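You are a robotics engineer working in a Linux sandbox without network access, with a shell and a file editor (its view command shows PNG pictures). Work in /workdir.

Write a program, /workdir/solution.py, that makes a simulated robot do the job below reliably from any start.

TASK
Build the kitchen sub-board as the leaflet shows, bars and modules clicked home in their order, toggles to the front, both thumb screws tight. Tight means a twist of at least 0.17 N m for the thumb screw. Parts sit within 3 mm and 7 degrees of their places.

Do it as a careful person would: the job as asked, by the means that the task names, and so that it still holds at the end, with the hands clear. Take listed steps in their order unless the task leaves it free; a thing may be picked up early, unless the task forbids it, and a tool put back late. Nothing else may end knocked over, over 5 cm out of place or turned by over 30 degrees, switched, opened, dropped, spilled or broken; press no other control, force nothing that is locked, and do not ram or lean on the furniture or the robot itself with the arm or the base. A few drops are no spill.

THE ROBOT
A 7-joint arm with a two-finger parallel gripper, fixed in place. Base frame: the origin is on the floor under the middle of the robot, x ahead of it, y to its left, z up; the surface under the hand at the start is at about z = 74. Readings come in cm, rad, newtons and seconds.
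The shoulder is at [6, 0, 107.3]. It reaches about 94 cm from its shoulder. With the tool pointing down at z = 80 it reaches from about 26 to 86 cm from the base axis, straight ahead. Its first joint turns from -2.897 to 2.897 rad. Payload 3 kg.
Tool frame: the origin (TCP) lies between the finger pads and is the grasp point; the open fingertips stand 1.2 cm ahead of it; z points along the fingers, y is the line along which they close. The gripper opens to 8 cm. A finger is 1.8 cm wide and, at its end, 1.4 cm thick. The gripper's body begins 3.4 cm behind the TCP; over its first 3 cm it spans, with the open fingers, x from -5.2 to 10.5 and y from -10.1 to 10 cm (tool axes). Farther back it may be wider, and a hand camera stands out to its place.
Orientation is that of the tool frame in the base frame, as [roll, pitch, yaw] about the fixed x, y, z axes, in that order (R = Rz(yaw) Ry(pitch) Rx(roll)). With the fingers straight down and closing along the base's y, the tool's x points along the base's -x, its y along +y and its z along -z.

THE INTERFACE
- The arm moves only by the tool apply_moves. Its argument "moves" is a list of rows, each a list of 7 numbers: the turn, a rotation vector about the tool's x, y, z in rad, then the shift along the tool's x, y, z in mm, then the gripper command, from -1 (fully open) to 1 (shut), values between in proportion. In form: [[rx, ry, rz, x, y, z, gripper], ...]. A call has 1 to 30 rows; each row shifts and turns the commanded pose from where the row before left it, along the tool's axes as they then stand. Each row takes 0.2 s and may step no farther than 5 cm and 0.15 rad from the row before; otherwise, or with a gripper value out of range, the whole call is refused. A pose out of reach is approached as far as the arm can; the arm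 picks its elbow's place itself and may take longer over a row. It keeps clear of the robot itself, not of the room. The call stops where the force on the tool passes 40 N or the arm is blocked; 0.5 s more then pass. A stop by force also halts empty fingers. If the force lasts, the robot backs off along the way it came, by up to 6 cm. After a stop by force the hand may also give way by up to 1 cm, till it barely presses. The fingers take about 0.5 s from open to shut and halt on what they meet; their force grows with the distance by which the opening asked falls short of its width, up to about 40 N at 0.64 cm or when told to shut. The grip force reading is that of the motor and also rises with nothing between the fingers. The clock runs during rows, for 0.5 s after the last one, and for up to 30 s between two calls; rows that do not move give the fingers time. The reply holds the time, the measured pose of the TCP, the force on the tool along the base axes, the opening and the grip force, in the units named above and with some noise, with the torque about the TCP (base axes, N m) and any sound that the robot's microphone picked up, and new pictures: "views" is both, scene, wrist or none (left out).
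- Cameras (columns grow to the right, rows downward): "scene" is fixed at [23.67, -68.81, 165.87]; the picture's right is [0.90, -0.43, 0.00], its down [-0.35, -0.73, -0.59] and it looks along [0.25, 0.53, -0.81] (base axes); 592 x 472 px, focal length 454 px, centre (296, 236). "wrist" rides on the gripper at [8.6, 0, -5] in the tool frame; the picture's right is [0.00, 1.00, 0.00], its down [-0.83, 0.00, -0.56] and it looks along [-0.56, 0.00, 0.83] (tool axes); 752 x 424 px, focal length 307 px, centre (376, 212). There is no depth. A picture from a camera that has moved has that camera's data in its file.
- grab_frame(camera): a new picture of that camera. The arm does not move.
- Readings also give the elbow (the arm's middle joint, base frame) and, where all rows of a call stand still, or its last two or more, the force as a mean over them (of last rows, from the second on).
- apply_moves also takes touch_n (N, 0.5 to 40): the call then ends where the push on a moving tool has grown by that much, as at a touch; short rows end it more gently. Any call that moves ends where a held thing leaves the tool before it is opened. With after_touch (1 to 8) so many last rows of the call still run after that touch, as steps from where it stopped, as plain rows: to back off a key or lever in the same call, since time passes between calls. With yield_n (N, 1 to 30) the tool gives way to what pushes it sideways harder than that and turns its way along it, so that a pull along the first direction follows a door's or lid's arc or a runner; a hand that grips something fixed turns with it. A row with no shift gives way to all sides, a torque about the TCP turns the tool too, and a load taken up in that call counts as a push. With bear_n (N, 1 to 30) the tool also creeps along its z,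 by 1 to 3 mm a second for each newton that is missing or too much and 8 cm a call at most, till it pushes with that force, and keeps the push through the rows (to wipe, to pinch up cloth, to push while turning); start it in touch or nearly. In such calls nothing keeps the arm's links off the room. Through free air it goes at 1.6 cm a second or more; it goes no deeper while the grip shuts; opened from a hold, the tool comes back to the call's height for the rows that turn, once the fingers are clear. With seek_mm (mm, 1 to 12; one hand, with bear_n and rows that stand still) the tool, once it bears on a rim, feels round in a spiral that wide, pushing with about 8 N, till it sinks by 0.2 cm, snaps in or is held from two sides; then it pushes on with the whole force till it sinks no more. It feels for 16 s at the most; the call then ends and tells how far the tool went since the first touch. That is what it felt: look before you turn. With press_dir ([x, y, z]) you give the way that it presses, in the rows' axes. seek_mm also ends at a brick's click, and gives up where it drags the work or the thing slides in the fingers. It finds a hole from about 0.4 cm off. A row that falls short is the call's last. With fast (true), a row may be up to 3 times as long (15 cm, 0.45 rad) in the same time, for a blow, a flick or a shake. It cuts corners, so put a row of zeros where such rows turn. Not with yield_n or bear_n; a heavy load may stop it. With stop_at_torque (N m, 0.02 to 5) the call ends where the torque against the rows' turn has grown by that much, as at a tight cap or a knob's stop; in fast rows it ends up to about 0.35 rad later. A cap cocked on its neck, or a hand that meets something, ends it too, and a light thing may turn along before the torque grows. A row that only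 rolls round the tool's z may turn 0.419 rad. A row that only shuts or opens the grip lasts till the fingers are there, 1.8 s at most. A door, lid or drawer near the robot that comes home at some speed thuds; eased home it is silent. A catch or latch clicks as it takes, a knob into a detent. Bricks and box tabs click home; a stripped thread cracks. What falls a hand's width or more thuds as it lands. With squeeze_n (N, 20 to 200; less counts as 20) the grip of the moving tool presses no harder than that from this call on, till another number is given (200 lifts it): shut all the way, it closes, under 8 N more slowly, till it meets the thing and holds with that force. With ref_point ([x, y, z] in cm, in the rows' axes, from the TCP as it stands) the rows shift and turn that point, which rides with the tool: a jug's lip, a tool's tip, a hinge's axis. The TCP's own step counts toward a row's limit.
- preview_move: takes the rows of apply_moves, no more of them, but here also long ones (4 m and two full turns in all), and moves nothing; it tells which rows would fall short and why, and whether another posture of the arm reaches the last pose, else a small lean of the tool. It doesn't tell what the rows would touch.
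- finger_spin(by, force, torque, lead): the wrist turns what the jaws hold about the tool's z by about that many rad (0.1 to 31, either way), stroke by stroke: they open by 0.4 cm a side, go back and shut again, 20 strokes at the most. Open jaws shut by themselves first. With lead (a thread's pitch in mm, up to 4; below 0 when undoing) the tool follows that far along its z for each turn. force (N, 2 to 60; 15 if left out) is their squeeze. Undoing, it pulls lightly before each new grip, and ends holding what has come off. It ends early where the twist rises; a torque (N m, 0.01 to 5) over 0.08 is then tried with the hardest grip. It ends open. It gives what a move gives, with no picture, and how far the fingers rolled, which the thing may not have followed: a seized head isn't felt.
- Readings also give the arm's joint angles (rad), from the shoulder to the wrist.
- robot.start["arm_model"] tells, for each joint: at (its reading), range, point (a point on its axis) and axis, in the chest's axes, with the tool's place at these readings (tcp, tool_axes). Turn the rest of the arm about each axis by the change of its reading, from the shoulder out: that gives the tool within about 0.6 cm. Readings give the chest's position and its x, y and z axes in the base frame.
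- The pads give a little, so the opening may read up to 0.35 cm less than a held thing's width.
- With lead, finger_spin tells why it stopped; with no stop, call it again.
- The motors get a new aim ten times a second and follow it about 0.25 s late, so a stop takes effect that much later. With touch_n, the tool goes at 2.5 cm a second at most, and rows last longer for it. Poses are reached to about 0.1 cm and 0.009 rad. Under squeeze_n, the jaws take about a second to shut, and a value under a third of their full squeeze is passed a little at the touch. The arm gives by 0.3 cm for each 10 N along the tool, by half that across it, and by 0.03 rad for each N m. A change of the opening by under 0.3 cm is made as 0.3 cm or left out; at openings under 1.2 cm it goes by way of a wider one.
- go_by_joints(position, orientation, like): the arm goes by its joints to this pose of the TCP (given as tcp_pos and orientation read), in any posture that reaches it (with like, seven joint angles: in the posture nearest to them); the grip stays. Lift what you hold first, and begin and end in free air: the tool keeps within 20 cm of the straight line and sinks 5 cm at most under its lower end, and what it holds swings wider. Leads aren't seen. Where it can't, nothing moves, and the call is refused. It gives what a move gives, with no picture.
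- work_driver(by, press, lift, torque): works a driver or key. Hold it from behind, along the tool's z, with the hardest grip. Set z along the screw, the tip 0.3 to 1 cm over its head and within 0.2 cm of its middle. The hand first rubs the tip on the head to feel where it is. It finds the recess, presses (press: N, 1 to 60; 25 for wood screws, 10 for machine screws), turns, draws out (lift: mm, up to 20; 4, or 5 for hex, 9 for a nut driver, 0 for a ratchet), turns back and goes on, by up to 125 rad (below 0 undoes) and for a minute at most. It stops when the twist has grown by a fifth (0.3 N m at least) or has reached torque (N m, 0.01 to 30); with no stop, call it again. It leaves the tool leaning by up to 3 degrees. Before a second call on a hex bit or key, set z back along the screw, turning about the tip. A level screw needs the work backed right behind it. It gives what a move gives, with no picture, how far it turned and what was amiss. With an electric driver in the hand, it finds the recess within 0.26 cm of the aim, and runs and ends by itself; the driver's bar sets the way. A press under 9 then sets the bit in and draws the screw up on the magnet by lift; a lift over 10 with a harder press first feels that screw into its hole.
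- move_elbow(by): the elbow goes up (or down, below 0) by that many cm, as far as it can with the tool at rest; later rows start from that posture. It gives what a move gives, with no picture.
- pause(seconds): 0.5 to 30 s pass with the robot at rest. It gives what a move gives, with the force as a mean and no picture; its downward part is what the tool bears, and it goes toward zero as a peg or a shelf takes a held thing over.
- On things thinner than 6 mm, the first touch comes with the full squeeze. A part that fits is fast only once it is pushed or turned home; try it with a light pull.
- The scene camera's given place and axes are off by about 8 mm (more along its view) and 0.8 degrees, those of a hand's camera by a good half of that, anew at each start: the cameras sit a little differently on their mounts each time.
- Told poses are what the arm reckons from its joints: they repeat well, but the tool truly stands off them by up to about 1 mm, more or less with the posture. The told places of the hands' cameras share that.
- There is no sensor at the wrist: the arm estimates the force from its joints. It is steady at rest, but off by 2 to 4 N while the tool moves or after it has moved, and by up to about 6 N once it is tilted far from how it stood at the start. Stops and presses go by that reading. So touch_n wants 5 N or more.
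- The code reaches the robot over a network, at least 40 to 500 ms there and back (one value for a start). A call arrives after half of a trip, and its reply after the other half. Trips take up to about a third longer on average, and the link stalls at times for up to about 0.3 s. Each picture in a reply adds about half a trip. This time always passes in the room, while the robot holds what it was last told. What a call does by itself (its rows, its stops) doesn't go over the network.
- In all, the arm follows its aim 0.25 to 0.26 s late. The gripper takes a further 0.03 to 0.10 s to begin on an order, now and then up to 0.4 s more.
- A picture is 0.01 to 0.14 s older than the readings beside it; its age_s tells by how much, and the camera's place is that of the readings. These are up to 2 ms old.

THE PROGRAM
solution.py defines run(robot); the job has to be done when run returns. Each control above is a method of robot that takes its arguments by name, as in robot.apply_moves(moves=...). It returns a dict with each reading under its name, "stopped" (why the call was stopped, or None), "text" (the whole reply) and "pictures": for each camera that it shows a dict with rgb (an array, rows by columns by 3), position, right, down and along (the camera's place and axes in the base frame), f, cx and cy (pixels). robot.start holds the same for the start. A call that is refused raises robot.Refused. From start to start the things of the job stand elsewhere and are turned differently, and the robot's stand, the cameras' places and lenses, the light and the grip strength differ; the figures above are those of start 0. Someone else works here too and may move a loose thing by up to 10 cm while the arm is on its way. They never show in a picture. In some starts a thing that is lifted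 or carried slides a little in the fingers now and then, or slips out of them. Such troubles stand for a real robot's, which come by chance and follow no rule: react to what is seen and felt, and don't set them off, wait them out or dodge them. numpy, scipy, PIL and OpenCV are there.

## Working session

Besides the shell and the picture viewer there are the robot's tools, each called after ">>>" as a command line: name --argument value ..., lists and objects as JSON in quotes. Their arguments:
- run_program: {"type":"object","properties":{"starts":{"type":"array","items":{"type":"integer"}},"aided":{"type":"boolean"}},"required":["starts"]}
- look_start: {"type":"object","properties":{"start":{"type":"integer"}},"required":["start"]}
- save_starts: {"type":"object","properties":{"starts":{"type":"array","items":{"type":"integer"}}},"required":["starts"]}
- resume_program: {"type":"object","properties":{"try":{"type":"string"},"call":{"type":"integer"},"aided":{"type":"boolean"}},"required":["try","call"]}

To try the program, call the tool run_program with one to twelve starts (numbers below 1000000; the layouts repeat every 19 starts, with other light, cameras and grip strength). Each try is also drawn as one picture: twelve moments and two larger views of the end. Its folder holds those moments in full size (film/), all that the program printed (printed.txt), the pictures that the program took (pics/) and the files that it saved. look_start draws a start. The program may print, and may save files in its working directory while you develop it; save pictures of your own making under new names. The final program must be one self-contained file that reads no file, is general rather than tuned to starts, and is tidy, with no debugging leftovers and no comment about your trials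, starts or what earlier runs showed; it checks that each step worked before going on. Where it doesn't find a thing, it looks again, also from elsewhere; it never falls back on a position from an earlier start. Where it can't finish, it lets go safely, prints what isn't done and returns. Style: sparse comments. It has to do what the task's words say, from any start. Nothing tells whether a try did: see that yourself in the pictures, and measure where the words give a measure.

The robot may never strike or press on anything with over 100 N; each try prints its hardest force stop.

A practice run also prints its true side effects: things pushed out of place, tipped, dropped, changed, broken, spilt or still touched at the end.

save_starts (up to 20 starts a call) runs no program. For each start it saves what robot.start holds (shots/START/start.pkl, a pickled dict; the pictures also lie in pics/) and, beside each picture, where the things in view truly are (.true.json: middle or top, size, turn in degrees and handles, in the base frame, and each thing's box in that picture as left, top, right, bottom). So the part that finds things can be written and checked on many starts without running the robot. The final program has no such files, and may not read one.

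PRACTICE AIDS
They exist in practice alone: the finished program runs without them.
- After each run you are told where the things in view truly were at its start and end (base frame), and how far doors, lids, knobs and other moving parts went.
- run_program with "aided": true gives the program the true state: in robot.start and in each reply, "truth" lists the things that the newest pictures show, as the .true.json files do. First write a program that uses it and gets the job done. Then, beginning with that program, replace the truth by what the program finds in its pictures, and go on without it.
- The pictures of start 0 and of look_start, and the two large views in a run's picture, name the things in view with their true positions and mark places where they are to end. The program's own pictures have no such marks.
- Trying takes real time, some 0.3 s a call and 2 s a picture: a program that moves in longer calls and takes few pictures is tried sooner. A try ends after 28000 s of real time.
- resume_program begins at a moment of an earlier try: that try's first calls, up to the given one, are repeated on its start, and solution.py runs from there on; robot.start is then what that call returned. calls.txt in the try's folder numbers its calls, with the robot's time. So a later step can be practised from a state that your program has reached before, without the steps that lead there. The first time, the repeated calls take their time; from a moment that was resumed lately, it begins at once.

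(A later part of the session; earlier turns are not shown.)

```bash
cd /workdir/dev; cat a_geom.py b_parts.py c_view.py
```

```text
"""Builds the kitchen sub-board. Lengths are in cm; poses are 4 x 4 matrices in the base frame."""
import collections
import contextlib
import functools
import itertools

import cv2
import numpy as np
from scipy import ndimage
from scipy.spatial.transform import Rotation

TABLE = 74.0
X, Y, Z = np.eye(3)
WOOD, WHITE, BLACK, RED, ORANGE, YELLOW, GREEN, BLUE, PURPLE, METAL, OTHER = range(11)


class Trouble(Exception):
    """A step did not work."""


# ---------------------------------------------------------------- geometry

def unit(v):
    return np.asarray(v, float) / np.linalg.norm(v)


def rot(vector):
    return Rotation.from_rotvec(vector).as_matrix()


def rotvec(R):
    return Rotation.from_matrix(R).as_rotvec()


def pose(p=(0, 0, 0), R=None):
    T = np.eye(4)
    T[:3, 3] = p
    if R is not None:
        T[:3, :3] = R
    return T


def flat(x, y, z, yaw=0.0):
    return pose((x, y, z), rot(Z * yaw))


def inv(T):
    return pose(-T[:3, :3].T @ T[:3, 3], T[:3, :3].T)


def squared(T):
    """The pose without the rounding errors that products heap up."""
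    return pose(T[:3, 3], rot(rotvec(T[:3, :3])))


def upright(up):
    """The least turn that makes this direction point up."""
    axis = np.cross(up, Z)
    return rot((unit(axis) if np.linalg.norm(axis) > 1e-6 else X) * np.arccos(np.clip(up[2], -1, 1)))


def carry(T, points):
    return np.asarray(points) @ T[:3, :3].T + T[:3, 3]


def shifted(T, by):
    return pose(T[:3, 3] + by, T[:3, :3])


def turned(T, vector, about):
    return pose(about) @ pose(R=rot(vector)) @ pose(-np.asarray(about)) @ T


def angle_between(A, B):
    return np.arccos(np.clip((np.trace(A[:3, :3].T @ B[:3, :3]) - 1) / 2, -1, 1))


def heading(v):
    return np.arctan2(v[1], v[0])


def wrap(a):
    return (a + np.pi) % (2 * np.pi) - np.pi


CORNERS = np.array(list(itertools.product((0, 1), repeat=3)), float)


class Shape:
    """Boxes (x0, x1, y0, y1, z0, z1, colour), upright rounds (x, y, r, z0, z1, colour) and painted marks."""

    def __init__(self, boxes=(), rounds=(), marks=()):
        cubes = list(boxes) + [(x - r, x + r, y - r, y + r, a, b, c) for x, y, r, a, b, c in rounds] + list(marks)
        table = np.array(cubes, float)
        spans = np.sort(table[:, :6].reshape(-1, 3, 2), axis=2)
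        self.lo, self.hi = spans[..., 0], spans[..., 1]
        self.colour = table[:, 6].astype(int)
        self.solids = len(boxes) + len(rounds)
        self.round = np.zeros(len(table), bool)
        self.round[len(boxes):self.solids] = True
        self.low, self.high = self.lo[:self.solids].min(0), self.hi[:self.solids].max(0)
        self.middle = (self.low + self.high) / 2
        self.radius = np.linalg.norm(self.high - self.low) / 2
        self.corners = self.low + CORNERS * (self.high - self.low)
        self._edges = None

    def lowest(self, T):
        half, up = (self.hi - self.lo)[:self.solids] / 2, np.abs(T[2, :3])
        drop = np.where(self.round[:self.solids], half[:, 0] * np.hypot(*up[:2]) + half[:, 2] * up[2], half @ up)
        return (carry(T, self.lo[:self.solids] + half)[:, 2] - drop).min()

    def colour_at(self, points):
        found = np.full(len(points), -1)
        for lo, hi, colour, is_round in zip(self.lo, self.hi, self.colour, self.round):
            inside = ((points > lo) & (points < hi)).all(1)
            if is_round:
                inside &= np.linalg.norm(points[:, :2] - (lo + hi)[:2] / 2, axis=1) < (hi[0] - lo[0]) / 2
            found[inside] = colour
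        return found

    def cast(self, origin, rays):
        """Depth and colour of the first surface on each ray."""
        rays = np.where(np.abs(rays) < 1e-9, 1e-9, rays)
        slope = np.ascontiguousarray((1 / rays).T)
        depth, colour = np.full(len(rays), np.inf), np.full(len(rays), -1)
        for lo, hi, paint, is_round in zip(self.lo - origin, self.hi - origin, self.colour, self.round):
            a, b = lo[:, None] * slope, hi[:, None] * slope
            near, far = np.minimum(a, b), np.maximum(a, b)
            if is_round:
                centre, square = (lo + hi)[:2] / 2, (rays[:, :2] ** 2).sum(1)
                mid = rays[:, :2] @ centre / square
                half = mid ** 2 - (centre @ centre - (hi[0] - lo[0]) ** 2 / 4) / square
                half = np.sign(half) * np.sqrt(np.abs(half))
                near[:2], far[:2] = mid - half, mid + half
            near, far = near.max(0), far.min(0)
            hit = (near < far) & (near > 0) & (near < depth)
            depth[hit], colour[hit] = near[hit], paint
        return depth, colour

    def edges(self, eye):
        """Points on the outer edges, and on the outlines of rounds as seen from `eye`, with their directions."""
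        step = np.clip(self.radius / 25, 0.12, 0.4)
        if self._edges is None:
            self._edges = self.trace_edges(step)
        points, along = self._edges
        for lo, hi in zip(self.lo[self.round], self.hi[self.round]):
            centre, r = (lo + hi)[:2] / 2, (hi - lo)[0] / 2
            aside = np.arccos(r / max(r, np.linalg.norm(eye[:2] - centre)))
            outline = [(*(centre + r * np.array([np.cos(a), np.sin(a)])), z) for z in np.arange(lo[2] + 0.1, hi[2], step)
                       for a in heading(eye[:2] - centre) + np.array([-aside, aside])]
            if outline:
                points, along = np.vstack([points, outline]), np.vstack([along, np.tile(Z, (len(outline), 1))])
        return points, along

    def trace_edges(self, step):
        owner, share, along, side = [], [], [], []
        for k, size in enumerate(self.hi - self.lo):
            if self.round[k]:
                turn = np.linspace(0, 2 * np.pi, max(12, int(np.pi * size[0] / step)), endpoint=False)
                radial = np.c_[np.cos(turn), np.sin(turn), 0 * turn]
                lines = [((radial + (1, 1, 2 * level)) / 2, np.cross(Z, radial), radial) for level in (0, 1)]
            else:
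                lines = []
                for axis in np.flatnonzero(size > 0.25):
                    n = max(2, int(size[axis] / step))
                    for corner in CORNERS[CORNERS[:, axis] == 0]:
                        u = corner + np.eye(3)[axis] * ((np.arange(n) + 0.5) / n)[:, None]
                        lines.append((u, np.tile(np.eye(3)[axis], (n, 1)), np.tile(np.eye(3)[axis - 1], (n, 1))))
            for u, direction, across in lines:
                owner += [k] * len(u)
                share.append(u), along.append(direction), side.append(across)
        owner, share, along, side = np.array(owner), np.vstack(share), np.vstack(along), np.vstack(side)
        points = self.lo[owner] + share * (self.hi - self.lo)[owner]
        third = np.cross(along, side)
        around = np.array([self.colour_at(points + 0.004 * (a * side + b * third))
                           for a, b in itertools.product((-1, 1), repeat=2)])
        filled = (around >= 0).sum(0)
        two_colours = np.where(around < 0, 99, around).min(0) != around.max(0)
        painted = owner >= self.solids
        keep = np.flatnonzero(np.where(painted, filled == 1, (filled % 2 == 1) | ((filled == 2) & two_colours)))
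        keep = keep[np.unique(np.round(points[keep] / step * 1.5), axis=0, return_index=True)[1]]
        return points[keep], along[keep]


# ---------------------------------------------------------------- the parts
# Each part's frame: origin under its middle, x along the rail, y to the back, z up.

def both(make):
    return [item for s in (-1, 1) for item in make(s)]


def module_shape(w, colour, socket):
    boxes = both(lambda s: [(-w, w, 1.79 * s, 4.09 * s, 0, 0.5, WHITE)])
    marks = [(-0.4, 0.4, -4.13, -4.09, 0.95, 1.85, ORANGE)]
    if socket:
        boxes += [(-w, w, -4.09, 4.09, 0.5, 3.02, WHITE)]
        boxes += both(lambda s: [(-w, w, 2.28 * s, 4.09 * s, 3.02, 4.39, WHITE)])
    else:
        boxes += [(-w, w, -4.09, 4.09, 0.5, 4.39, WHITE), (-w, w, -2.24, 2.24, 4.39, 6.59, WHITE)]
    if colour is not None:
        boxes += [(0.34 - w, w - 0.34, -1.67, -0.93, 6.59, 7.37, colour)]
        marks += [(0.12 - w, w - 0.12, -2.09, 0.7, 6.59, 6.61, colour)]
    return Shape(boxes, marks=marks)


PEGS = [(-5.5, 5.84), (5.19, 5.84)]
HOLES = (-2.8, 2.8)
POSTS = [(-12.0, -6.2), (12.0, 6.2)]
NOTCHES = [(-5.5, -8.15), (5.5, -8.15), (-5.5, 8.15), (5.5, 8.15)]
FLOOR, RAIL_SEAT, WALL_TOP, FIN_TOP = 1.6, 1.82, 4.18, 2.8


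def case_shape():
    boxes = [(-15, 15, -9.75, 9.75, 0, 1.12, OTHER), (-13.5, 13.5, -8.3, 8.3, 1.12, FLOOR, WHITE),
             (-11.13, 11.13, -1.7, 1.7, 2.22, 2.32, WHITE), (-10.8, 10.8, -3.6, -2.41, FLOOR, 1.75, ORANGE)]
    boxes += both(lambda s: [(13.2 * s, 13.5 * s, -8.3, 8.3, FLOOR, WALL_TOP, WHITE),
                             (-13.5, 13.5, 8 * s, 8.3 * s, FLOOR, 2.08, WHITE)])
    boxes += both(lambda s: [(a, b, 8 * s, 8.3 * s, 2.08, WALL_TOP, WHITE)
                             for a, b in ((-13.5, -6.635), (-4.365, 4.365), (6.635, 13.5))])
    boxes += [(x - 0.085, x + 0.085, -3.4, -2.6, 1.75, FIN_TOP - 0.02, ORANGE) for x in np.arange(-9.9, 10, 1.8)]
    rounds = [(x, y, 0.68, FLOOR, 6.38, WHITE) for x, y in POSTS] + [(x, y, 0.24, 6.38, 6.39, BLACK) for x, y in POSTS]
    rounds += both(lambda s: [(x + 2.8 * s, y, 0.25, FLOOR, FLOOR + 0.75, WHITE) for x, y in PEGS])
    marks = [(x - 2, x + 2, y - 0.4, y + 0.4, FLOOR, FLOOR + 0.01, colour)
             for (x, y), colour in zip(PEGS, (BLUE, GREEN))]
    return Shape(boxes, rounds, marks)


def cover_shape():
    boxes = both(lambda s: [(-13.5, 13.5, 2.32 * s, 8.3 * s, 2.42, 2.48, WHITE),
                            (10.85 * s, 13.5 * s, -2.32, 2.32, 2.42, 2.48, WHITE),
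                            (-13.5, 13.5, 8 * s, 8.3 * s, 0, 2.42, WHITE),
                            (13.2 * s, 13.5 * s, -8, 8, 0, 2.42, WHITE),
                            (-2.96, 2.96, 5.13 * s, 5.85 * s, 2.48, 3.85, WHITE)])
    return Shape(boxes, [(x, y, 0.29, 2.48, 2.49, BLACK) for x, y in POSTS])


class Kind:
    """A type of part. `ups` are its own directions that may point up when it rests. `same` are turns that
    leave it as it was, `alike` a half turn that only its marks give away. `pinches` are boxes that the
    fingers may take along an axis; `perch` is its height in a holder."""

    def __init__(self, name, shape, count=1, ups=(Z,), same=(), alike=None, pinches=(), perch=None):
        self.name, self.shape, self.count, self.pinches, self.perch = name, shape, count, pinches, perch
        self.ups = [unit(up) for up in ups]
        self.same = [np.eye(4)] + [turned(np.eye(4), turn, shape.middle) for turn in same]
        self.alike = None if alike is None else turned(np.eye(4), alike * np.pi, shape.middle)

    def resting(self, up):
        """Its pose on the plane z = 0 with that side up and its middle over the origin."""
        R = upright(up)
        middle = R @ self.shape.middle
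        return pose((-middle[0], -middle[1], -self.shape.lowest(pose(R=R))), R)

    def rests(self):
        return ([pose(Z * self.perch)] if self.perch else []) + [self.resting(up) for up in self.ups]


class Thing:
    """Something in the room; `merit` tells how well the pictures showed it when it was found."""

    def __init__(self, kind, T, merit=0.0):
        self.kind, self.shape, self.T, self.merit = kind, kind.shape, T, min(merit, 0.6)
        self.fitted = False
        self.facing_known = kind.alike is None

    @property
    def middle(self):
        return carry(self.T, self.shape.middle)

    @property
    def body(self):
        return self.shape, self.T


def module(name, units, colour=None, count=1, socket=False):
    w = 0.9 * units - 0.03
    if socket:
        pinches = both(lambda s: [(-w, w, 2.28 * s, 4.09 * s, 3.02, 4.39, 1)])
        pinches += [(-w, w, -4.09, 4.09, 0.5, 3.02, axis) for axis in (0, 2)]
    else:
        pinches = [(-w, w, -2.24, 2.24, 4.39, 6.59, 1)] + [(-w, w, -2.24, 2.24, 0.5, 6.59, axis) for axis in (0, 2)]
    plain = colour is None
    return Kind(name, module_shape(w, colour, socket), count, (Z, X, -X, Y, -Y) + (-Z,) * plain,
                alike=Z if plain else None, pinches=pinches)


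def bar(name, colour):
    brass = (-3.79, 3.79, -0.41, 0.41, 1.79, 2.36)
    shape = Shape([(-3.99, 3.99, -0.69, 0.69, 0, 1.79, colour), brass + (YELLOW,)], marks=[brass[:4] + (2.36, 2.37, METAL)])
    pinches = [(-3.99, 3.99, -0.69, 0.69, 0, 1.79, 1), brass + (1,), brass[:4] + (0, 2.36, 2)]
    return Kind(name, shape, 1, (Z, Y, X, -Z), HALF_TURN, pinches=pinches)


def whole(x, y, z, axes):
    return [(-x, x, -y, y, 0, z, axis) for axis in axes]


HALF_TURN = [Z * np.pi]
CASE = Kind('case', case_shape())
LEAFLET = Kind('leaflet', Shape([(-21, 21, -14.85, 14.85, 0, 0.15, WHITE)]), ups=[(0, 0.866, 0.5)])
LEGEND = Kind('picture of the finished row', Shape(
    [(0.55 * k - 3.3, 0.55 * k - 2.75, -0.47, 0.47, 0, 0.15, colour) for k, colour in enumerate(
        (RED, RED, BLACK, BLACK, ORANGE, PURPLE, YELLOW, BLUE, YELLOW, BLUE, GREEN))]), ups=LEAFLET.ups)
BLOCK = Kind('screw block', Shape([(-4.85, 4.85, -1.6, 1.6, 0, 1.98, WOOD)],
                                  [(x, 0, 0.26, 1.98, 1.99, BLACK) for x in HOLES]), same=HALF_TURN)
COVER = Kind('cover', cover_shape(), same=HALF_TURN,
             pinches=[(-2.96, 2.96, -5.85, -5.13, 2.48, 3.85, 1)])
GROMMET = Kind('grommet', Shape(both(lambda s: [(-1.43, 1.43, 0.2 * s, 0.49 * s, 0, 2.47, BLACK)])
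                                + [(-1.09, 1.09, -0.2, 0.2, 0.38, 2.47, BLACK)]),
               4, (Z, Y, X, -Z), HALF_TURN, pinches=whole(1.43, 0.49, 2.47, (1, 0, 2)))
NEUTRAL, EARTH = bar('neutral bar', BLUE), bar('earth bar', GREEN)
MAIN, SAFETY = module('main switch', 2, RED), module('safety switch', 2, BLACK)
CARRIER, BLANK = module('surge carrier', 1, socket=True), module('blank module', 1)
C32, C20 = module('32 A breaker', 1, PURPLE), module('20 A breaker', 1, YELLOW, 2)
C16, C10 = module('16 A breaker', 1, BLUE, 2), module('10 A breaker', 1, GREEN)
CARTRIDGE = Kind('surge cartridge', Shape([(-0.84, 0.84, -2.24, 2.24, 0, 3.57, ORANGE)],
                                          marks=[(-0.5, 0.5, -0.4, 0.4, 3.57, 3.59, GREEN)]),
                 1, (Z, X, Y, -Z), HALF_TURN, Y, whole(0.84, 2.24, 3.57, (1, 0, 2)))
SCREW = Kind('thumb screw', Shape(rounds=[(0, 0, 1.22, 1.6, 2.6, BLACK), (0, 0, 0.55, 1.2, 1.6, BLACK),
                                          (0, 0, 0.2, 0, 1.2, WHITE)]),
             2, (Z, -Z, (1.6, 0, 1.02), X), [Z * k * np.pi / 6 for k in range(1, 12)],
             pinches=[(-0.3, 0.3, -1.22, 1.22, 1.6, 2.6, 1), (-0.1, 0.1, -0.2, 0.2, 0, 1.2, 1)], perch=0.8)
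LOOSE = [COVER, MAIN, C32, C20, C16, C10, SAFETY, CARTRIDGE, NEUTRAL, EARTH, BLANK, CARRIER, GROMMET, SCREW]

# How a part goes in: the height at which it enters its guides, the height that shows it is in them, how far it keeps
# off its neighbour till then, the push (N) while it is held, the most that the hand may lean, whether it clicks,
# and where the fingertips can press it home.
Fit = collections.namedtuple('Fit', 'entry inside aside force lean clicks spot')
FITS = {GROMMET: Fit(2.54, 1.0, 0, 15, 0.1, False, (0, 0, 2.47)), COVER: Fit(1.85, 0.6, 0, 8, 0.6, False, (0, 3.6, 2.48)),
        SCREW: Fit(1.2, 0.68, 0, 6, 0.63, False, None), CARRIER: Fit(0.98, 0.35, 0.4, 28, 0.1, True, (0.35, 0, 3.02)),
        CARTRIDGE: Fit(1.37, 0.9, 0.4, 28, 0.1, True, (0.35, 0, 3.57)),
        **dict.fromkeys((NEUTRAL, EARTH), Fit(0.75, 0.4, 0, 8, 0.1, True, (0, 0, 2.37))),
        **dict.fromkeys((MAIN, SAFETY, C32, C20, C16, C10, BLANK), Fit(0.98, 0.35, 0.4, 28, 0.1, True, (0.3, 0.9, 6.6)))}


class Step:
    """A place in the case's frame, with the thing that fills it and how the work on it has gone."""

    def __init__(self, kind, place):
        self.kind, self.place, self.thing = kind, place, None
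        self.felt_home, self.presses, self.moves = False, 0, 0

    @property
    def done(self):
        return self.thing is not None and self.thing.fitted


def leaflet_steps():
    """What goes where, in the leaflet's order."""
    steps = [(GROMMET, pose((x, y, 1.64))) for x, y in NOTCHES]
    steps += [(kind, pose((x, y, FLOOR))) for kind, (x, y) in zip((NEUTRAL, EARTH), PEGS)]
    left = -10.8
    for kind in (MAIN, SAFETY, CARRIER, C32, C20, C16, C20, C16, C10, BLANK):
        half = kind.shape.high[0] + 0.03
        steps.append((kind, pose((left + half, 0, RAIL_SEAT))))
        if kind is CARRIER:
            steps.append((CARTRIDGE, pose((left + half, 0, RAIL_SEAT + 3.02))))
        left += 2 * half
    steps += [(COVER, pose((0, 0, WALL_TOP)))] + [(SCREW, pose((x, y, 5.46))) for x, y in POSTS]
    return [Step(*step) for step in steps]


# ---------------------------------------------------------------- pictures

# Colour, then mean and spread of red over blue, green excess and brightness (logs, from the table's own).
SHADES = np.array([
    (WOOD, 0.00, 0.000, 0.00, 0.06, 0.020, 0.25), (WOOD, 0.10, 0.020, -0.60, 0.10, 0.030, 0.40),
    (WHITE, -0.53, -0.040, 0.50, 0.06, 0.020, 0.25), (WHITE, -0.42, -0.035, 0.05, 0.09, 0.020, 0.28),
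    (BLACK, -0.56, -0.055, -0.85, 0.07, 0.025, 0.25), (BLACK, -0.35, -0.060, -1.50, 0.22, 0.040, 0.38),
    (ORANGE, 0.58, -0.050, -0.35, 0.22, 0.045, 0.45), (ORANGE, 1.15, 0.130, -0.35, 0.30, 0.100, 0.40),
    (YELLOW, 0.42, 0.240, 0.15, 0.20, 0.080, 0.35), (YELLOW, 1.20, 0.620, 0.15, 0.35, 0.150, 0.40),
    (GREEN, -0.72, 0.580, 0.00, 0.15, 0.170, 0.35), (GREEN, -0.30, 0.530, -0.75, 0.16, 0.130, 0.35),
    (BLUE, -1.42, -0.100, -0.30, 0.24, 0.040, 0.35), (BLUE, -1.10, -0.140, -1.00, 0.18, 0.040, 0.30),
    (RED, 0.55, -0.600, -0.85, 0.28, 0.130, 0.35), (PURPLE, -0.80, -0.520, -0.55, 0.10, 0.140, 0.40)])


def tones(rgb):
    logs = np.log(cv2.GaussianBlur(rgb.astype(np.float32), (0, 0), 0.7) + 4)
    r, g, b = np.moveaxis(logs, 2, 0)
    tone = np.dstack([r - b, g - (r + b) / 2, g])
    some = tone[::3, ::3].reshape(-1, 3)
    wooden = (some[:, 0] > 0.45) & (some[:, 0] < 1.0) & (np.abs(some[:, 1] - 0.055) < 0.07) & (some[:, 2] > 4)
    if wooden.sum() < 300:
        return tone - np.float32((0.63, 0.055, 4.8))
    return tone - np.median(some[wooden], axis=0)


def colour_odds(rgb):
    """How likely each pixel shows each colour, in 255ths."""
    tone = tones(rgb)
    odds = np.zeros((OTHER + 1,) + rgb.shape[:2], np.float32)
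    for shade in SHADES.astype(np.float32):
        distance = (((tone - shade[1:4]) / shade[4:]) ** 2).sum(2)
        odds[int(shade[0])] += (1 + distance / 6) ** -4.5 / shade[4:].prod()
    odds /= odds.sum(0)
    odds[METAL] = odds[[WHITE, YELLOW, ORANGE]].sum(0)
    return np.round(255 * odds).astype(np.uint8)


def sample(image, uv, outside=0.0):
    shape = uv.shape[:-1]
    uv = uv.reshape(-1, 2).astype(np.float32)
    grid = np.resize(uv, (len(uv) // 1024 + 1, 1024, 2)) if len(uv) else np.zeros((1, 1024, 2), np.float32)
    values = cv2.remap(image, grid, None, cv2.INTER_LINEAR, borderValue=(outside,) * 4)
    return values.reshape((-1,) + image.shape[2:])[:len(uv)].reshape(shape + image.shape[2:])


class View:
    """A picture with its camera; `mount` is the camera's true pose in its told frame."""

    def __init__(self, picture, mount, tool=None):
        self.rgb = np.asarray(picture['rgb'])
        self.image = cv2.GaussianBlur(self.rgb.astype(np.float32) / 255, (0, 0), 0.6)
        self.odds = colour_odds(self.rgb)
        axes = np.array([picture['right'], picture['down'], picture['along']], float).T
        self.told = squared(pose(picture['position'], axes)) if tool is None else tool @ CAMERA
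        self.mount, self.tool = mount, tool
        self.f, self.centre = picture['f'], np.array([picture['cx'], picture['cy']]) - 0.5
        self.clear = np.pad(np.ones(np.array(self.rgb.shape[:2]) - 4, np.float32), 2)
        self.opening = None

    def hide_fingers(self, margin):
        self.clear[2:-2, 2:-2], fingers = 1, finger_shape(self.opening)
        for lo, hi in zip(fingers.lo - margin, fingers.hi + margin):
            uv = self.project(lo + CORNERS * (hi - lo), CAMERA @ self.mount)
            cv2.fillConvexPoly(self.clear, cv2.convexHull(np.round(uv).astype(np.int32)), 0)

    @property
    def camera(self):
        return self.told @ self.mount

    def pixels(self, local):
        return local[..., :2] / np.maximum(local[..., 2:], 0.5) * self.f + self.centre

    def project(self, points, camera=None):
        return self.pixels(carry(inv(self.camera if camera is None else camera), points))

    def rays(self, uv):
        return np.c_[(uv - self.centre) / self.f, np.ones(len(uv))] @ self.camera[:3, :3].T

    def cast(self, scene, uv):
        """Depth, colour and number in `scene` of what each pixel should show."""
        rays, origin = self.rays(uv), self.camera[:3, 3]
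        depth = np.where(rays[:, 2] < -1e-3, (TABLE - origin[2]) / np.minimum(rays[:, 2], -1e-3), np.inf)
        colour, owner = np.full(len(uv), WOOD), np.full(len(uv), -1)
        for k, (shape, T) in enumerate(scene):
            box = self.project(carry(T, shape.corners))
            near = np.flatnonzero(((uv > box.min(0) - 1) & (uv < box.max(0) + 1)).all(1))
            if len(near):
                reach, paint = shape.cast(carry(inv(T), origin), rays[near] @ T[:3, :3])
                front = reach < depth[near]
                near = near[front]
                depth[near], colour[near], owner[near] = reach[front], paint[front], k
        return depth, colour, owner

    def match(self, shape, T, others, reach):
        """Pairs the visible edge points of a shape with edges found within `reach` pixels of them."""
        camera = self.camera
        points, along = shape.edges(carry(inv(T), camera[:3, 3]))
        world = carry(T, points)
        uv = self.project(world)
        ids = np.flatnonzero(sample(self.clear, uv) > 0.99)
        scene = [(shape, T)] + list(others)
        depth = (world[ids] - camera[:3, 3]) @ camera[:3, 2]
        ids = ids[(self.cast(scene, uv[ids])[0] > depth - 0.06) & (depth > 2)]
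        tangent = self.project(world[ids] + 0.1 * along[ids] @ T[:3, :3].T) - uv[ids]
        length = np.linalg.norm(tangent, axis=1)
        long_enough = length > 0.03 * self.f / np.linalg.norm(world[ids] - camera[:3, 3], axis=1)
        ids, tangent = ids[long_enough], (tangent / np.maximum(length, 1e-9)[:, None])[long_enough]
        uv, normal = uv[ids], tangent[:, ::-1] * (1, -1)
        steps = np.arange(-np.ceil(reach) - 2, np.ceil(reach) + 2.1, 0.5)
        line = uv[:, None] + steps[:, None] * normal[:, None]
        profile = sum(sample(self.image, line + k * tangent[:, None]) for k in (-1, 0, 1)) / 3
        slope = np.linalg.norm(profile[:, 5:-3] - profile[:, 3:-5], axis=2)
        slope /= profile.mean((1, 2))[:, None] + 0.1
        peak = np.zeros(slope.shape, bool)
        peak[:, 1:-1] = (slope[:, 1:-1] >= slope[:, :-2]) & (slope[:, 1:-1] > slope[:, 2:])
        clear = sample(self.clear, line)
        peak &= (clear[:, 8:] > 0.99) & (clear[:, :-8] > 0.99)
        before, after = (self.cast(scene, uv + k * normal)[1] for k in (-1.2, 1.2))
        agree = np.ones(slope.shape)
        for colour in np.unique(np.r_[before, after]):
            if colour != OTHER:
                odds = 0.1 + 0.9 / 255 * sample(self.odds[colour], line)
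                agree[before == colour] *= odds[before == colour, :-8]
                agree[after == colour] *= odds[after == colour, 8:]
        steps = steps[4:-4]
        merit = peak * slope / (slope + 0.15) * np.sqrt(agree) * np.exp(-(steps / reach) ** 2)
        best = np.clip(merit.argmax(1), 1, len(steps) - 2)
        rows = np.arange(len(ids))
        a, b, c = (slope[rows, best + k] for k in (-1, 0, 1))
        offset = steps[best] + 0.25 * (a - c) / np.minimum(a - 2 * b + c, -1e-6)
        weight = peak[rows, best] * b / (b + 0.15) * np.sqrt(agree[rows, best]) * (b > 0.03)
        weight *= np.where(before == after, 0.6, 1.0)
        offset = np.clip(offset, -reach - 1, reach + 1)
        return Match(self, ids, points[ids], uv + offset[:, None] * normal, normal, weight)


class Match:
    def __init__(self, view, ids, points, found, normal, weight):
        self.view, self.ids, self.points, self.found, self.normal, self.weight = view, ids, points, found, normal, weight

    def misses(self, T, camera=None):
        return ((self.view.project(carry(T, self.points), camera) - self.found) * self.normal).sum(1)


def robust_fit(misses, weight, spread, scale, start=None):
    """Steps that bring `misses` to zero; outliers count little and `spread` is each step's likely size."""
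    spread = np.asarray(spread, float)
    x = np.zeros(len(spread)) if start is None else np.array(start, float)
    at = misses(x)
    jacobian = np.array([(misses(x + 1e-4 * d) - at) / 1e-4 for d in np.eye(len(x))]).T
    step = np.zeros(len(x))
    for _ in range(8):
        trust = weight / (1 + ((at + jacobian @ step) / scale) ** 2) ** 2 / scale ** 2 / 4
        normal = jacobian.T @ (jacobian * trust[:, None]) + np.diag(spread ** -2)
        step = np.linalg.solve(normal, -jacobian.T @ (trust * at) - x / spread ** 2)
    return x + step
```

```bash
cd /workdir/dev; cat d_find.py d_free.py
```

```text
# ---------------------------------------------------------------- finding things

class Plan:
    """The pictures laid onto level planes over a patch of the table."""

    def __init__(self, views, frame, half, cell):
        self.views, self.cell = views, cell
        self.corner = frame @ pose((-half[0], -half[1], 0))
        self.size = int(2 * half[0] / cell), int(2 * half[1] / cell)
        self.maps = {}

    def lay(self, view, image, height):
        plane = inv(view.camera) @ shifted(self.corner, Z * height)
        lens = np.array([[view.f, 0, view.centre[0]], [0, view.f, view.centre[1]], [0, 0, 1]])
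        H = lens @ np.c_[plane[:3, :2] * self.cell, plane[:3, 3]]
        laid = cv2.warpPerspective(image, H, self.size, flags=cv2.WARP_INVERSE_MAP | cv2.INTER_LINEAR)
        ahead = H[2, 0] * np.arange(self.size[0]) + H[2, 1] * np.arange(self.size[1])[:, None] + H[2, 2]
        return laid * np.where(ahead > 2, (30 / np.maximum(ahead, 15)) ** 2, 0).astype(np.float32)

    def share(self, colour, height):
        """How much the views show that colour at each spot, and under None how well they see the spot."""
        key = colour, round(height / self.cell)
        if key not in self.maps:
            total = sum(self.lay(v, v.clear if colour is None else v.clear * v.odds[colour] / 255, key[1] * self.cell)
                        for v in self.views)
            self.maps[key] = total if colour is None else total / (self.share(None, height) + 0.005)
        return self.maps[key]

    def cells(self, points):
        return carry(inv(self.corner), points)[..., :2] / self.cell

    def footprint(self, shape, T):
        mask = np.zeros(self.size[::-1], np.uint8)
        cv2.fillConvexPoly(mask, cv2.convexHull(np.round(self.cells(carry(T, shape.corners))).astype(np.int32)), 1)
        return mask > 0

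    def table(self):
        wood = cv2.morphologyEx((self.share(WOOD, 0) > 0.6).astype(np.uint8), cv2.MORPH_OPEN, np.ones((9, 9)))
        return cv2.fillConvexPoly(np.zeros_like(wood), cv2.convexHull(cv2.findNonZero(wood)), 1) > 0

    def spots(self):
        """A grid of points on the table, each with its distance from the edge."""
        inside = ndimage.distance_transform_edt(np.pad(self.table(), 1))[1:-1, 1:-1] * self.cell
        stride = int(2.5 / self.cell)
        rows, columns = (stride * k for k in np.nonzero(inside[::stride, ::stride]))
        return np.c_[carry(self.corner, np.c_[columns, rows, 0 * rows] * self.cell)[:, :2], inside[rows, columns]]

    def guesses(self, kind, rest, count, taken=False, swing=np.pi):
        """The likeliest poses of a kind that rests so, with scores up to 1."""
        groups, anchor = stencil(kind.shape, rest)
        found = self.share(groups[0][0], anchor[2])
        stride = 2 if kind.shape.radius > 3 else 1
        rows, columns = (stride * k for k in np.nonzero(((found > 0.3) & np.logical_not(taken))[::stride, ::stride]))
        if not len(rows):
            return []
        turns = np.arange(-swing, swing, np.clip(0.5 / kind.shape.radius, 0.07, 0.17))
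        scores = np.ones((len(turns), len(rows)), np.float32)
        pad = int(2 * kind.shape.radius / self.cell) + 8
        width = self.size[0] + 2 * pad
        index = (rows + pad) * width + columns + pad
        padded = {}
        for colour, weight, points in groups:
            total = np.zeros_like(scores)
            for x, y, z in points - (anchor[0], anchor[1], 0):
                key = colour, round(z / self.cell)
                if key not in padded:
                    seen = self.share(None, z) > 0.005
                    value = self.share(colour, z) if colour >= 0 else 1 - self.share(-colour, z)
                    padded[key] = np.pad(np.where(seen, value, 0.4), pad, constant_values=0.4).ravel()
                spot = (x + 1j * y) * np.exp(1j * turns) / self.cell
                step = (np.round(spot.imag) * width + np.round(spot.real)).astype(int)
                total += padded[key][index + step[:, None]]
            scores *= (total / len(points) + 0.02) ** weight
        best, turn = scores.max(0), turns[scores.argmax(0)]
        out = []
        while len(out) < count and best.max() > 0.3:
            k = best.argmax()
            T = self.corner @ flat(columns[k] * self.cell, rows[k] * self.cell, 0, turn[k]) \
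                @ pose((-anchor[0], -anchor[1], 0)) @ rest
            out.append((float(best[k]), T))
            best[np.hypot(rows - rows[k], columns - columns[k]) * self.cell < 0.45 * kind.shape.radius + 0.5] = 0
        return out


def stencil(shape, rest):
    """Spots on a shape's top by colour, rarest first, and spots around it (under minus its main colour)."""
    step = np.clip(shape.radius / 20, 0.12, 0.25) if shape.radius < 20 else 1.2
    line = np.arange(-shape.radius - 2, shape.radius + 2, step)
    spots = np.stack(np.meshgrid(line, line), 2)
    eye = np.array([0, 0, 3000.0])
    rays = np.c_[spots.reshape(-1, 2) / eye[2], -np.ones(len(line) ** 2)]
    depth, colour = shape.cast(carry(inv(rest), eye), rays @ rest[:3, :3])
    height, colour = (eye[2] - depth).reshape(len(line), -1), colour.reshape(len(line), -1)
    gap, nearest = ndimage.distance_transform_edt(colour < 0, return_indices=True)
    points = np.dstack([spots, height[tuple(nearest)]])
    areas = sorted(((colour == c).sum(), c) for c in np.unique(colour) if 0 <= c < OTHER)
    areas = [(area, c) for area, c in areas if area > max(0.3 / step ** 2, 0.005 * areas[-1][0])]
    weights = np.array([area for area, _ in areas]) ** 0.25

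    def some(mask):
        return points[mask][np.random.default_rng(0).permutation(mask.sum())[:40]]

    groups = [(c, 0.6 * w / weights.sum(), some(colour == c)) for (_, c), w in zip(areas, weights)]
    margin = 0.3 + 0.03 * shape.radius
    groups.append((-areas[-1][1], 0.4, some((gap * step > margin) & (gap * step < 2 * margin + step))))
    inner = ndimage.distance_transform_edt(colour == areas[0][1]) - 0.01 * np.linalg.norm(spots, axis=2)
    return groups, points[np.unravel_index(inner.argmax(), inner.shape)]


def views_of(views, point, count):
    """The nearest views that have the point in the clear."""
    good = [v for v in views if sample(v.clear, v.project(point[None]))[0] > 0.5]
    return sorted(good, key=lambda v: np.linalg.norm(v.camera[:3, 3] - point))[:count]


LEVEL, FREE, SNUG = (1, 1, 1e-5, 1e-6, 1e-6, 0.3), (1, 1, 1, 0.3, 0.3, 0.3), (0.15, 0.15, 0.3, 0.02, 0.02, 0.02)


def support_of(misses, weight):
    return float((np.minimum(weight / 0.25, 1) * np.exp(-(misses / 0.9) ** 2)).mean())


def refine(shape, T, views, others=(), reaches=(6, 3, 1.5), spread=LEVEL, frame=None):
    """Fits a pose to the edges in the views; also gives the share of its edges that were met.
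    `spread` is how far it may shift and turn in `frame` (by default level, at its middle)."""
    frame, x = pose(carry(T, shape.middle)) if frame is None else frame, np.zeros(6)
    local = inv(frame) @ T

    def moved(step):
        return frame @ pose(step[:3], rot(step[3:])) @ local

    def misses(step):
        now = moved(step)
        return np.concatenate([m.misses(now) for m in matches])

    for reach in reaches:
        matches = [v.match(shape, moved(x), others, reach) for v in views]
        weight = np.concatenate([m.weight for m in matches] + [[]])
        if len(weight) < 12:
            return T, 0.0
        x = robust_fit(misses, weight, spread, reach / 2.5, x)
    return moved(x), support_of(misses(x), weight)


def pixels_of(view, bodies, most=2500):
    corners = np.vstack([view.project(carry(T, shape.corners)) for shape, T in bodies])
    low = np.maximum(corners.min(0), 0).astype(int)
    high = np.minimum(corners.max(0) + 1, view.clear.shape[::-1]).astype(int)
    stride = max(1, int(np.sqrt(np.prod(np.maximum(high - low, 0)) / most)))
    rows, columns = (k.ravel() for k in np.mgrid[low[1]:max(high[1], low[1]):stride, low[0]:max(high[0], low[0]):stride])
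    return np.c_[columns, rows][view.clear[rows, columns] > 0], stride


def agreement(shape, T, views, others=(), unseen=0.0):
    """How well the pixels that the shape should fill have its colours (0 to 1); `unseen` if there are hardly any.
    Pixels next to another colour count little, since blur mixes them."""
    hits, counts = np.zeros(OTHER + 1), np.zeros(OTHER + 1)
    for view in views:
        uv, stride = pixels_of(view, [(shape, T)])
        _, colour, owner = view.cast([(shape, T)] + list(others), uv)
        painted = np.zeros(np.array(view.clear.shape) + stride, np.uint8)
        painted[uv[:, 1], uv[:, 0]] = colour
        colour, (u, v) = colour[owner == 0], uv[owner == 0].T
        inner = np.all([painted[v + a, u + b] == colour for a, b in stride * np.array([(1, 1), (1, -1), (-1, 1), (-1, -1)])], 0)
        weight = np.where(inner, 1, 0.1 * stride)
        hits += np.bincount(colour, weight * view.odds[colour, v, u] / 255, OTHER + 1)
        counts += np.bincount(colour, weight, OTHER + 1)
    weights = counts[:OTHER] ** 0.4
    if counts.sum() < (150 if unseen else 1):
        return unseen
    return float((weights * hits[:OTHER] / (counts[:OTHER] + 1e-6)).sum() / (weights.sum() + 1e-6))


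def preference(first, second, views, others=(), most=12000):
    """Area in cm2 that speaks for the first body against the second where they would look different."""
    total = 0.0
    for view in views:
        uv, stride = pixels_of(view, [first, second], most)
        (depth, a, _), (_, b, _) = (view.cast([body] + list(others), uv) for body in (first, second))
        differ = (a != b) & np.isfinite(depth)
        u, v = uv[differ].T
        lead = view.odds[a[differ], v, u] / 255 - view.odds[b[differ], v, u] / 255
        total += lead @ (depth[differ] * stride / view.f) ** 2
    return total


PAD_EDGES = [((0.875, 4.25, 0.935), (0.875, 4.7, 0.935)), ((0.875, 4.94, -0.4), (0.875, 4.94, 0.9)),
             ((-0.7, 4.803, -0.6), (0.7, 4.803, -0.6)), ((-0.801, 4.1, -0.6), (-0.801, 4.7, -0.6))]


def align_pads(views, mount):
    """Shifts the hand camera's mount (in place) until the dark pads of the open fingers show where they should."""
    view, grey = views[0], np.median([v.image.mean(2) for v in views], axis=0)
    steps, lines = np.arange(-9, 9.1, 0.25), []
    for ends, side in itertools.product(PAD_EDGES, (-1, 1)):
        points = np.vstack([np.linspace(*ends, 12), (0.5, 4.5, -0.2)]) * (1, side, 1)
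        uv = view.project(points, CAMERA @ mount)
        normal = unit(uv[-2] - uv[0])[::-1] * (1, -1)
        normal *= np.sign(normal @ (uv[0] - uv[-1]))
        profile = sample(grey, uv[:-1, None] + steps[:, None] * normal).mean(0)
        rise = profile[4:] - profile[:-4]
        peak = np.maximum(rise - rise.max() / 2, 0) * (np.abs(np.arange(len(rise)) - rise.argmax()) < 8)
        lines.append((points[5], uv[5] + normal * (peak @ steps[2:-2]) / (peak.sum() + 1e-9), normal))
    points, found, normals = map(np.array, zip(*lines))

    def misses(step):
        return ((view.project(points, CAMERA @ shifted(mount, step)) - found) * normals).sum(1)

    step = None
    for scale in (4, 1):
        step = robust_fit(misses, np.full(len(points), 20), (0.1,) * 3, scale, step)
    note('pads', 10 * step, misses(step))  # dev
    mount[:] = shifted(mount, step)


def calibrate(case, views, mount, reaches, play=0.7):
    """Fits the case's pose and the hand camera's mount (in place) together; `play` bounds the shift at the fingers."""
    first, x = mount.copy(), np.zeros(12)

    def unpack(step):
        return (shifted(turned(case, step[3:6], case[:3, 3]), step[:3]),
                inv(CAMERA) @ pose(step[6:9], rot(step[9:])) @ CAMERA @ first)

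    def misses(step):
        T, fix = unpack(step)
        return np.concatenate([m.misses(T, m.view.told @ fix) for m in matches])

    for reach in reaches:
        matches = [v.match(CASE.shape, unpack(x)[0], (), reach) for v in views]
        weight = np.concatenate([m.weight for m in matches])
        x = robust_fit(misses, weight, (1, 1, 0.1, 0.001, 0.001, 0.05) + (play,) * 3 + (0.02,) * 3, reach / 2.5, x)
        mount[:] = unpack(x)[1]
    return unpack(x)[0], support_of(misses(x), weight)


def find_leaflet(case, views):
    """Finds the leaflet by its picture of the row that is to be built, then by its outline."""
    plan = Plan(views, case @ pose((0, 28, 0)), (55, 20), 0.15)
    best = None, 0.0
    for _, guess in plan.guesses(LEGEND, shifted(LEGEND.resting(LEGEND.ups[0]), 3.75 * Z), 3, swing=0.7):
        guess = refine(LEGEND.shape, guess, views, reaches=(3, 2))[0] @ pose((-15.11, 10.56, 0))
        found = refine(LEAFLET.shape, guess, views, (), (20, 14, 9, 5, 2.5), (1, 1, 0.1, 0.003, 0.003, 0.1))
        best = max(best, found, key=lambda fit: fit[1])
    return best


def appraise(kind, T, views, others, spread=LEVEL):
    """Fits a guess; gives its merit (0 to 1, less if few views show it) and pose."""
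    near = views_of(views, carry(T, kind.shape.middle), 5 if spread is LEVEL else 6)
    reach = (7 if spread is FREE else 4) * (1 if kind.shape.radius < 8 else 2)
    T, support = refine(kind.shape, T, near, others, (reach, max(4, 0.6 * reach), 2.5, 1.5), spread)
    return (min(1, len(near) / 2.5) * support * agreement(kind.shape, T, near, others) if support > 0.2 else 0.0), T


def polish(kind, fit, views, others):
    """Tries nearby poses, in case the fit has caught on the wrong edges."""
    for _ in range(3):
        merit, T = fit
        middle = carry(T, kind.shape.middle)
        level = [axis * (1, 1, 0) for axis in T[:3, :3].T if abs(axis[2]) < 0.75]
        starts = [shifted(T, axis * by) for axis in level for by in (-1.2, -0.5, 0.5, 1.2)]
        if kind.shape.radius < 3:
            starts += [turned(T, Z * by, middle) for by in np.arange(1, 10) * np.pi / 5]
        fit = max([fit] + [appraise(kind, start, views, others) for start in starts], key=lambda f: f[0])
        if fit[0] < merit + 0.03:
            break
    return fit


def facing(kind, T, views, others):
    """Of the poses that differ only in their marks the likelier, and the area in cm2 that speaks for it."""
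    other = T @ kind.alike
    near = views_of(views, carry(T, kind.shape.middle), 12)
    vote = preference((kind.shape, T), (kind.shape, other), near, others)
    return (T, vote) if vote > 0 else (other, -vote)


def overlaps(shape, T, others):
    inner = carry(T, shape.middle + 0.7 * ((shape.lo + shape.hi)[:shape.solids] / 2 - shape.middle))
    return any((np.abs(carry(inv(S), inner) - s.middle) < (s.high - s.low) / 2).all(1).any()
               for s, S in others if s is not BLOCK.shape)


def search(kind, plan, others, count, taken=False):
    """The best poses for that many things of a kind, with their merits."""
    for shape, T in others:
        if shape is not BLOCK.shape:
            taken = taken | plan.footprint(shape, T)
    fits = [appraise(kind, T, plan.views, others) for k, rest in enumerate(kind.rests())
            for _, T in plan.guesses(kind, rest, count + (1 if k > 2 else 4 if kind.shape.radius > 2.5 else 8), taken)]
    found = []
    for fit in sorted(fits, key=lambda f: -f[0]):
        around = list(others) + [(kind.shape, T) for _, T in found]
        if len(found) < count and fit[0] > 0.08 and not overlaps(kind.shape, fit[1], around):
            fit = polish(kind, fit, plan.views, around) if fit[0] < 0.6 else fit
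            if fit[0] > 0.28 and not overlaps(kind.shape, fit[1], around):
                found.append(fit)
    return found


def block_under(screws, views, others):
    """The wooden block, from the screws that stand in it."""
    best = None, 0.3
    for T in screws:
        for turn in np.arange(0, 2 * np.pi, 0.15):
            guess = flat(*T[:2, 3], TABLE, turn) @ pose((HOLES[0], 0, 0))
            near = views_of(views, guess[:3, 3], 5)
            best = max(best, refine(BLOCK.shape, guess, near, others, (3, 1.5)), key=lambda fit: fit[1])
    return best


# ---------------------------------------------------------------- finding what has fallen anyhow

def sphere(count):
    k = np.arange(count) + 0.5
    z = 1 - 2 * k / count
    return np.c_[np.sqrt(1 - z * z) * np.cos(2.39996 * k), np.sqrt(1 - z * z) * np.sin(2.39996 * k), z]


BEARINGS = sphere(80)[:40].astype(np.float32)
PALE = (WOOD, WHITE, METAL)


def novelty(view, scene):
    """For each pixel: the depth and colour that the known things give it, and of the edges that they do not explain
    the nearest one's distance, its strength and the normal of its plane through the camera."""
    rows, columns = view.clear.shape
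    pixels = np.mgrid[:rows:2, :columns:2][::-1].reshape(2, -1).T + 0.5
    depth, colour, owner = (k.reshape(rows // 2, -1).repeat(2, 0).repeat(2, 1) for k in view.cast(scene, pixels))
    depth = ndimage.maximum_filter(np.minimum(depth, 300), 3).astype(np.float32)
    known = view.clear < 1
    for k, (shape, T) in enumerate(scene):
        points = carry(T, shape.edges(carry(inv(T), view.camera[:3, 3]))[0])
        uv = view.project(points)
        u, v = np.round(uv[sample(depth, uv, -1) > np.abs(carry(inv(view.camera), points)[:, 2]) - 0.2]).astype(int).T
        known[np.clip(v, 0, rows - 1), np.clip(u, 0, columns - 1)] = True
        known |= (owner == k) & (shape is LEAFLET.shape)
    light = cv2.blur(view.image.mean(2), (9, 9)) + 0.1
    slopes = np.array([cv2.Sobel(view.image, -1, *d) for d in ((1, 0), (0, 1))]) / 4.6 / light[..., None]
    slope = np.take_along_axis(slopes, (slopes ** 2).sum(0).argmax(2)[None, ..., None], 3)[..., 0]
    edges = cv2.Canny(*(1000 * slope).astype(np.int16), 35, 55, L2gradient=True) > 0
    edges &= ~ndimage.binary_dilation(known, np.ones((5, 5)))
    distance, (v, u) = ndimage.distance_transform_edt(~edges, return_indices=True)
    gu, gv = slope[:, v, u]
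    normal = np.dstack([gu, gv, -(gu * (u - view.centre[0]) + gv * (v - view.centre[1])) / view.f])
    normal /= np.linalg.norm(normal, axis=2, keepdims=True) + 1e-9
    return depth, colour, distance, np.minimum(np.hypot(gu, gv) / 0.1, 1), normal @ view.camera[:3, :3].T


class Volume:
    """The evidence for a shape at the points of a grid. There is a channel for edges along each bearing,
    one for each of the shape's colours and a last one for any of them."""

    def __init__(self, shape, views, scene, point, half):
        self.shape, self.cell = shape, float(np.clip(shape.radius / 16, 0.25, 0.7))
        self.colours = [c for c in np.unique(shape.colour) if c < OTHER]
        self.margin = int(shape.radius / self.cell) + 2
        self.corner = np.array([point[0] - half, point[1] - half, TABLE])
        size = (int(2 * half / self.cell),) * 2 + (int(17 / self.cell),)
        points = np.float32(self.corner) + self.cell * np.indices(size, np.float32).reshape(3, -1).T
        seen, shares = np.zeros(len(points), np.float32), np.zeros((len(self.colours), len(points)), np.float32)
        strengths, normals = [], []
        for view in views:
            depth, colour, distance, strength, normal = novelty(view, scene)
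            local = carry(inv(view.camera).astype(np.float32), points)
            uv, ahead = view.pixels(local), local[:, 2]
            ids = np.flatnonzero((sample(view.clear, uv) > 0.99) & (ahead > 4) & (sample(depth, uv) > ahead - 0.2))
            u, v = np.round(uv[ids]).astype(int).T
            seen[ids] += 1
            for share, c in zip(shares, self.colours):
                share[ids] += (view.odds[c] * ((c in PALE) | ~ndimage.binary_dilation(colour == c, iterations=2)))[v, u] / 255
            strengths.append(np.zeros(len(points), np.float16)), normals.append(np.zeros((len(points), 3), np.float16))
            strengths[-1][ids] = strength[v, u] * (distance[v, u] < 0.5 + 0.55 * self.cell * view.f / ahead[ids])
            normals[-1][ids] = normal[v, u]
        seen = np.maximum(seen, 3)
        ids = np.flatnonzero((np.array(strengths) > 0).sum(0) > 1)
        strengths, normals = ([k[ids].astype(np.float32) for k in maps] for maps in (strengths, normals))
        channels = np.zeros((len(BEARINGS) + len(shares) + 1, len(points)), np.uint8)
        for channel, bearing in zip(channels, BEARINGS):
            edges = sum(s * np.exp(-(n @ bearing / 0.25) ** 2) for s, n in zip(strengths, normals))
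            channel[ids] = 255 * np.clip((edges - 1) / (0.7 * seen[ids] - 1), 0, 1)
        channels[len(BEARINGS):-1] = 255 * np.minimum(shares / seen / 0.7, 1)
        channels[-1] = 255 * np.minimum(shares.sum(0) / seen, 1) ** 3
        channels = channels.reshape((-1,) + size)
        self.places = self.likely_places(channels)
        for channel in channels[:-1]:
            channel[:] = ndimage.maximum_filter(channel, 3 if shape.radius < 2.5 else 4)
        self.channels = np.pad(channels, [(0, 0)] + [(self.margin, self.margin)] * 3)

    def likely_places(self, channels):
        """The grid points around which there is most to explain."""
        clues = [channels[:len(BEARINGS)].max(0)]
        clues += [channels[len(BEARINGS) + k] for k, c in enumerate(self.colours) if c not in PALE]
        mass = 0
        for clue in clues:
            blurred = ndimage.gaussian_filter((clue[::2, ::2, ::2] / 255) ** 2, 0.28 * self.shape.radius / self.cell, mode='constant')
            mass = mass + blurred / (blurred.max() + 1e-9)
        mass = mass ** 1.3 / (ndimage.maximum_filter(mass, self.margin) + 1e-9)
        return 2 * np.array(np.unravel_index(np.argsort(-mass, axis=None)[:6000], mass.shape)).T

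    def probes(self, up):
        """Points of the shape that show from above when that side is up: on edges, with directions, then in colours."""
        shape, pick = self.shape, np.random.default_rng(0)
        sides = np.array([(0.5, 0, 0.87), (-0.5, 0, 0.87), (0, 0.5, 0.87), (0, -0.5, 0.87)]) @ upright(up)
        points, along = shape.edges(shape.middle + 99 * up)
        shows = sum(shape.cast(eye, points - eye)[0] > 0.999 for eye in shape.middle + 60 * sides)
        edges = np.resize(pick.permutation(np.flatnonzero(shows >= min(2, shows.max()))), 44)
        inner = pick.uniform(shape.low, shape.high, (1500, 3))
        eye = shape.middle + 99 * up
        depth, colour = shape.cast(eye, inner - eye)
        spots, channels = [points[edges]], []
        for k, c in enumerate(self.colours):
            if c not in PALE and (colour == c).sum() > 5:
                ids = np.resize(np.flatnonzero(colour == c), 6)
                spots.append(eye + depth[ids, None] * (inner[ids] - eye)), channels.extend([len(BEARINGS) + k] * 6)
        spots.append(np.resize(inner[shape.colour_at(inner) >= 0], (28 - len(channels), 3)))
        return np.vstack(spots) - shape.middle, along[edges], channels + [len(self.channels) - 1] * (28 - len(channels))

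    def guesses(self, kind, count):
        shape, strides = self.shape, np.array(self.channels.strides)
        step = float(np.clip(1.25 / shape.radius, 0.1, 0.35))
        ups = np.vstack([sphere(int(4 * np.pi / step ** 2)), np.eye(3), -np.eye(3)])
        values, found = self.channels.ravel(), []
        for up in ups[ups[:, 2] > {COVER: 0.8, BLOCK: 0.99}.get(kind, -2)]:
            points, along, channels = self.probes(up)
            places = self.places[self.places[:, 2] * self.cell > (shape.middle @ up - shape.lowest(pose(R=upright(up)))) - 0.6]
            index = (places + self.margin) @ strides[1:]
            for turn in np.arange(0, 2 * np.pi, step) if len(places) else ():
                R = rot(Z * turn) @ upright(up)
                offsets = np.round(points @ R.T / self.cell).astype(int) @ strides[1:]
                offsets += strides[0] * np.r_[np.abs(along @ R.T @ BEARINGS.T).argmax(1), channels]
                some = np.argsort(values[offsets[::4, None] + index].sum(0, np.uint16), kind='stable')[-300:]
                scores = values[offsets[:, None] + index[some]].mean(0)
                middle = self.corner + self.cell * places[some[scores.argmax()]]
                found.append((scores.max(), pose(middle - R @ shape.middle, R)))
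        chosen = []
        for score, T in sorted(found, key=lambda f: -f[0])[:1500]:
            if len(chosen) < count and not any(near(kind, T, other, 0.25 * shape.radius, 1.6 * step) for other in chosen):
                chosen.append(T)
        return chosen


def near(kind, T, other, distance, angle):
    return (np.linalg.norm(carry(T - other, kind.shape.middle)) < distance
            and min(angle_between(T @ S, other) for S in kind.same) < angle)


def search_anyhow(kind, views, others, point, half=20, starts=()):
    """The best pose for a thing that may lie on or lean against others, with its merit."""
    def fit(T):
        merit, T = appraise(kind, T, views, others, FREE)
        return merit * (sunk(kind.shape, T, others) < 0.1), T

    guesses = Volume(kind.shape, views, others, point, half).guesses(kind, 40)
    fits = sorted(map(fit, guesses + list(starts)), key=lambda f: -f[0])
    for _, T in fits[:3]:
        middle = carry(T, kind.shape.middle)
        fits += [fit(T)] + [fit(shifted(T, axis * by)) for axis in T[:3, :3].T for by in (-0.7, 0.7)]
        fits += [fit(turned(T, axis * np.pi, middle)) for axis in T[:3, :3].T]
    fits.sort(key=lambda f: -f[0])
    note('anyhow', kind.name, np.array([f[0] for f in fits[:1] + [f for f in fits if not near(kind, f[1], fits[0][1], 0.3, 0.15)][:3]]), [k for k, T in enumerate(guesses) if near(kind, T, fits[0][1], 1.2, 0.4)])  # dev
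    return max(fits, key=lambda f: f[0] * (1.2 if any(near(kind, f[1], T, 0.4, 0.2) for T in starts) else 1), default=(0.0, None))


def sunk(shape, T, others):
    """The share of a shape that would be inside the table or other things."""
    points = np.random.default_rng(0).uniform(shape.low, shape.high, (600, 3))
    points = carry(T, points[shape.colour_at(points) >= 0])
    inside = points[:, 2] < TABLE - 0.15
    for other, S in others:
        if np.linalg.norm(carry(S, other.middle) - points[0]) < other.radius + 2 * shape.radius:
            inside |= other.colour_at(carry(inv(S), points)) > WOOD
    return inside.mean()
```

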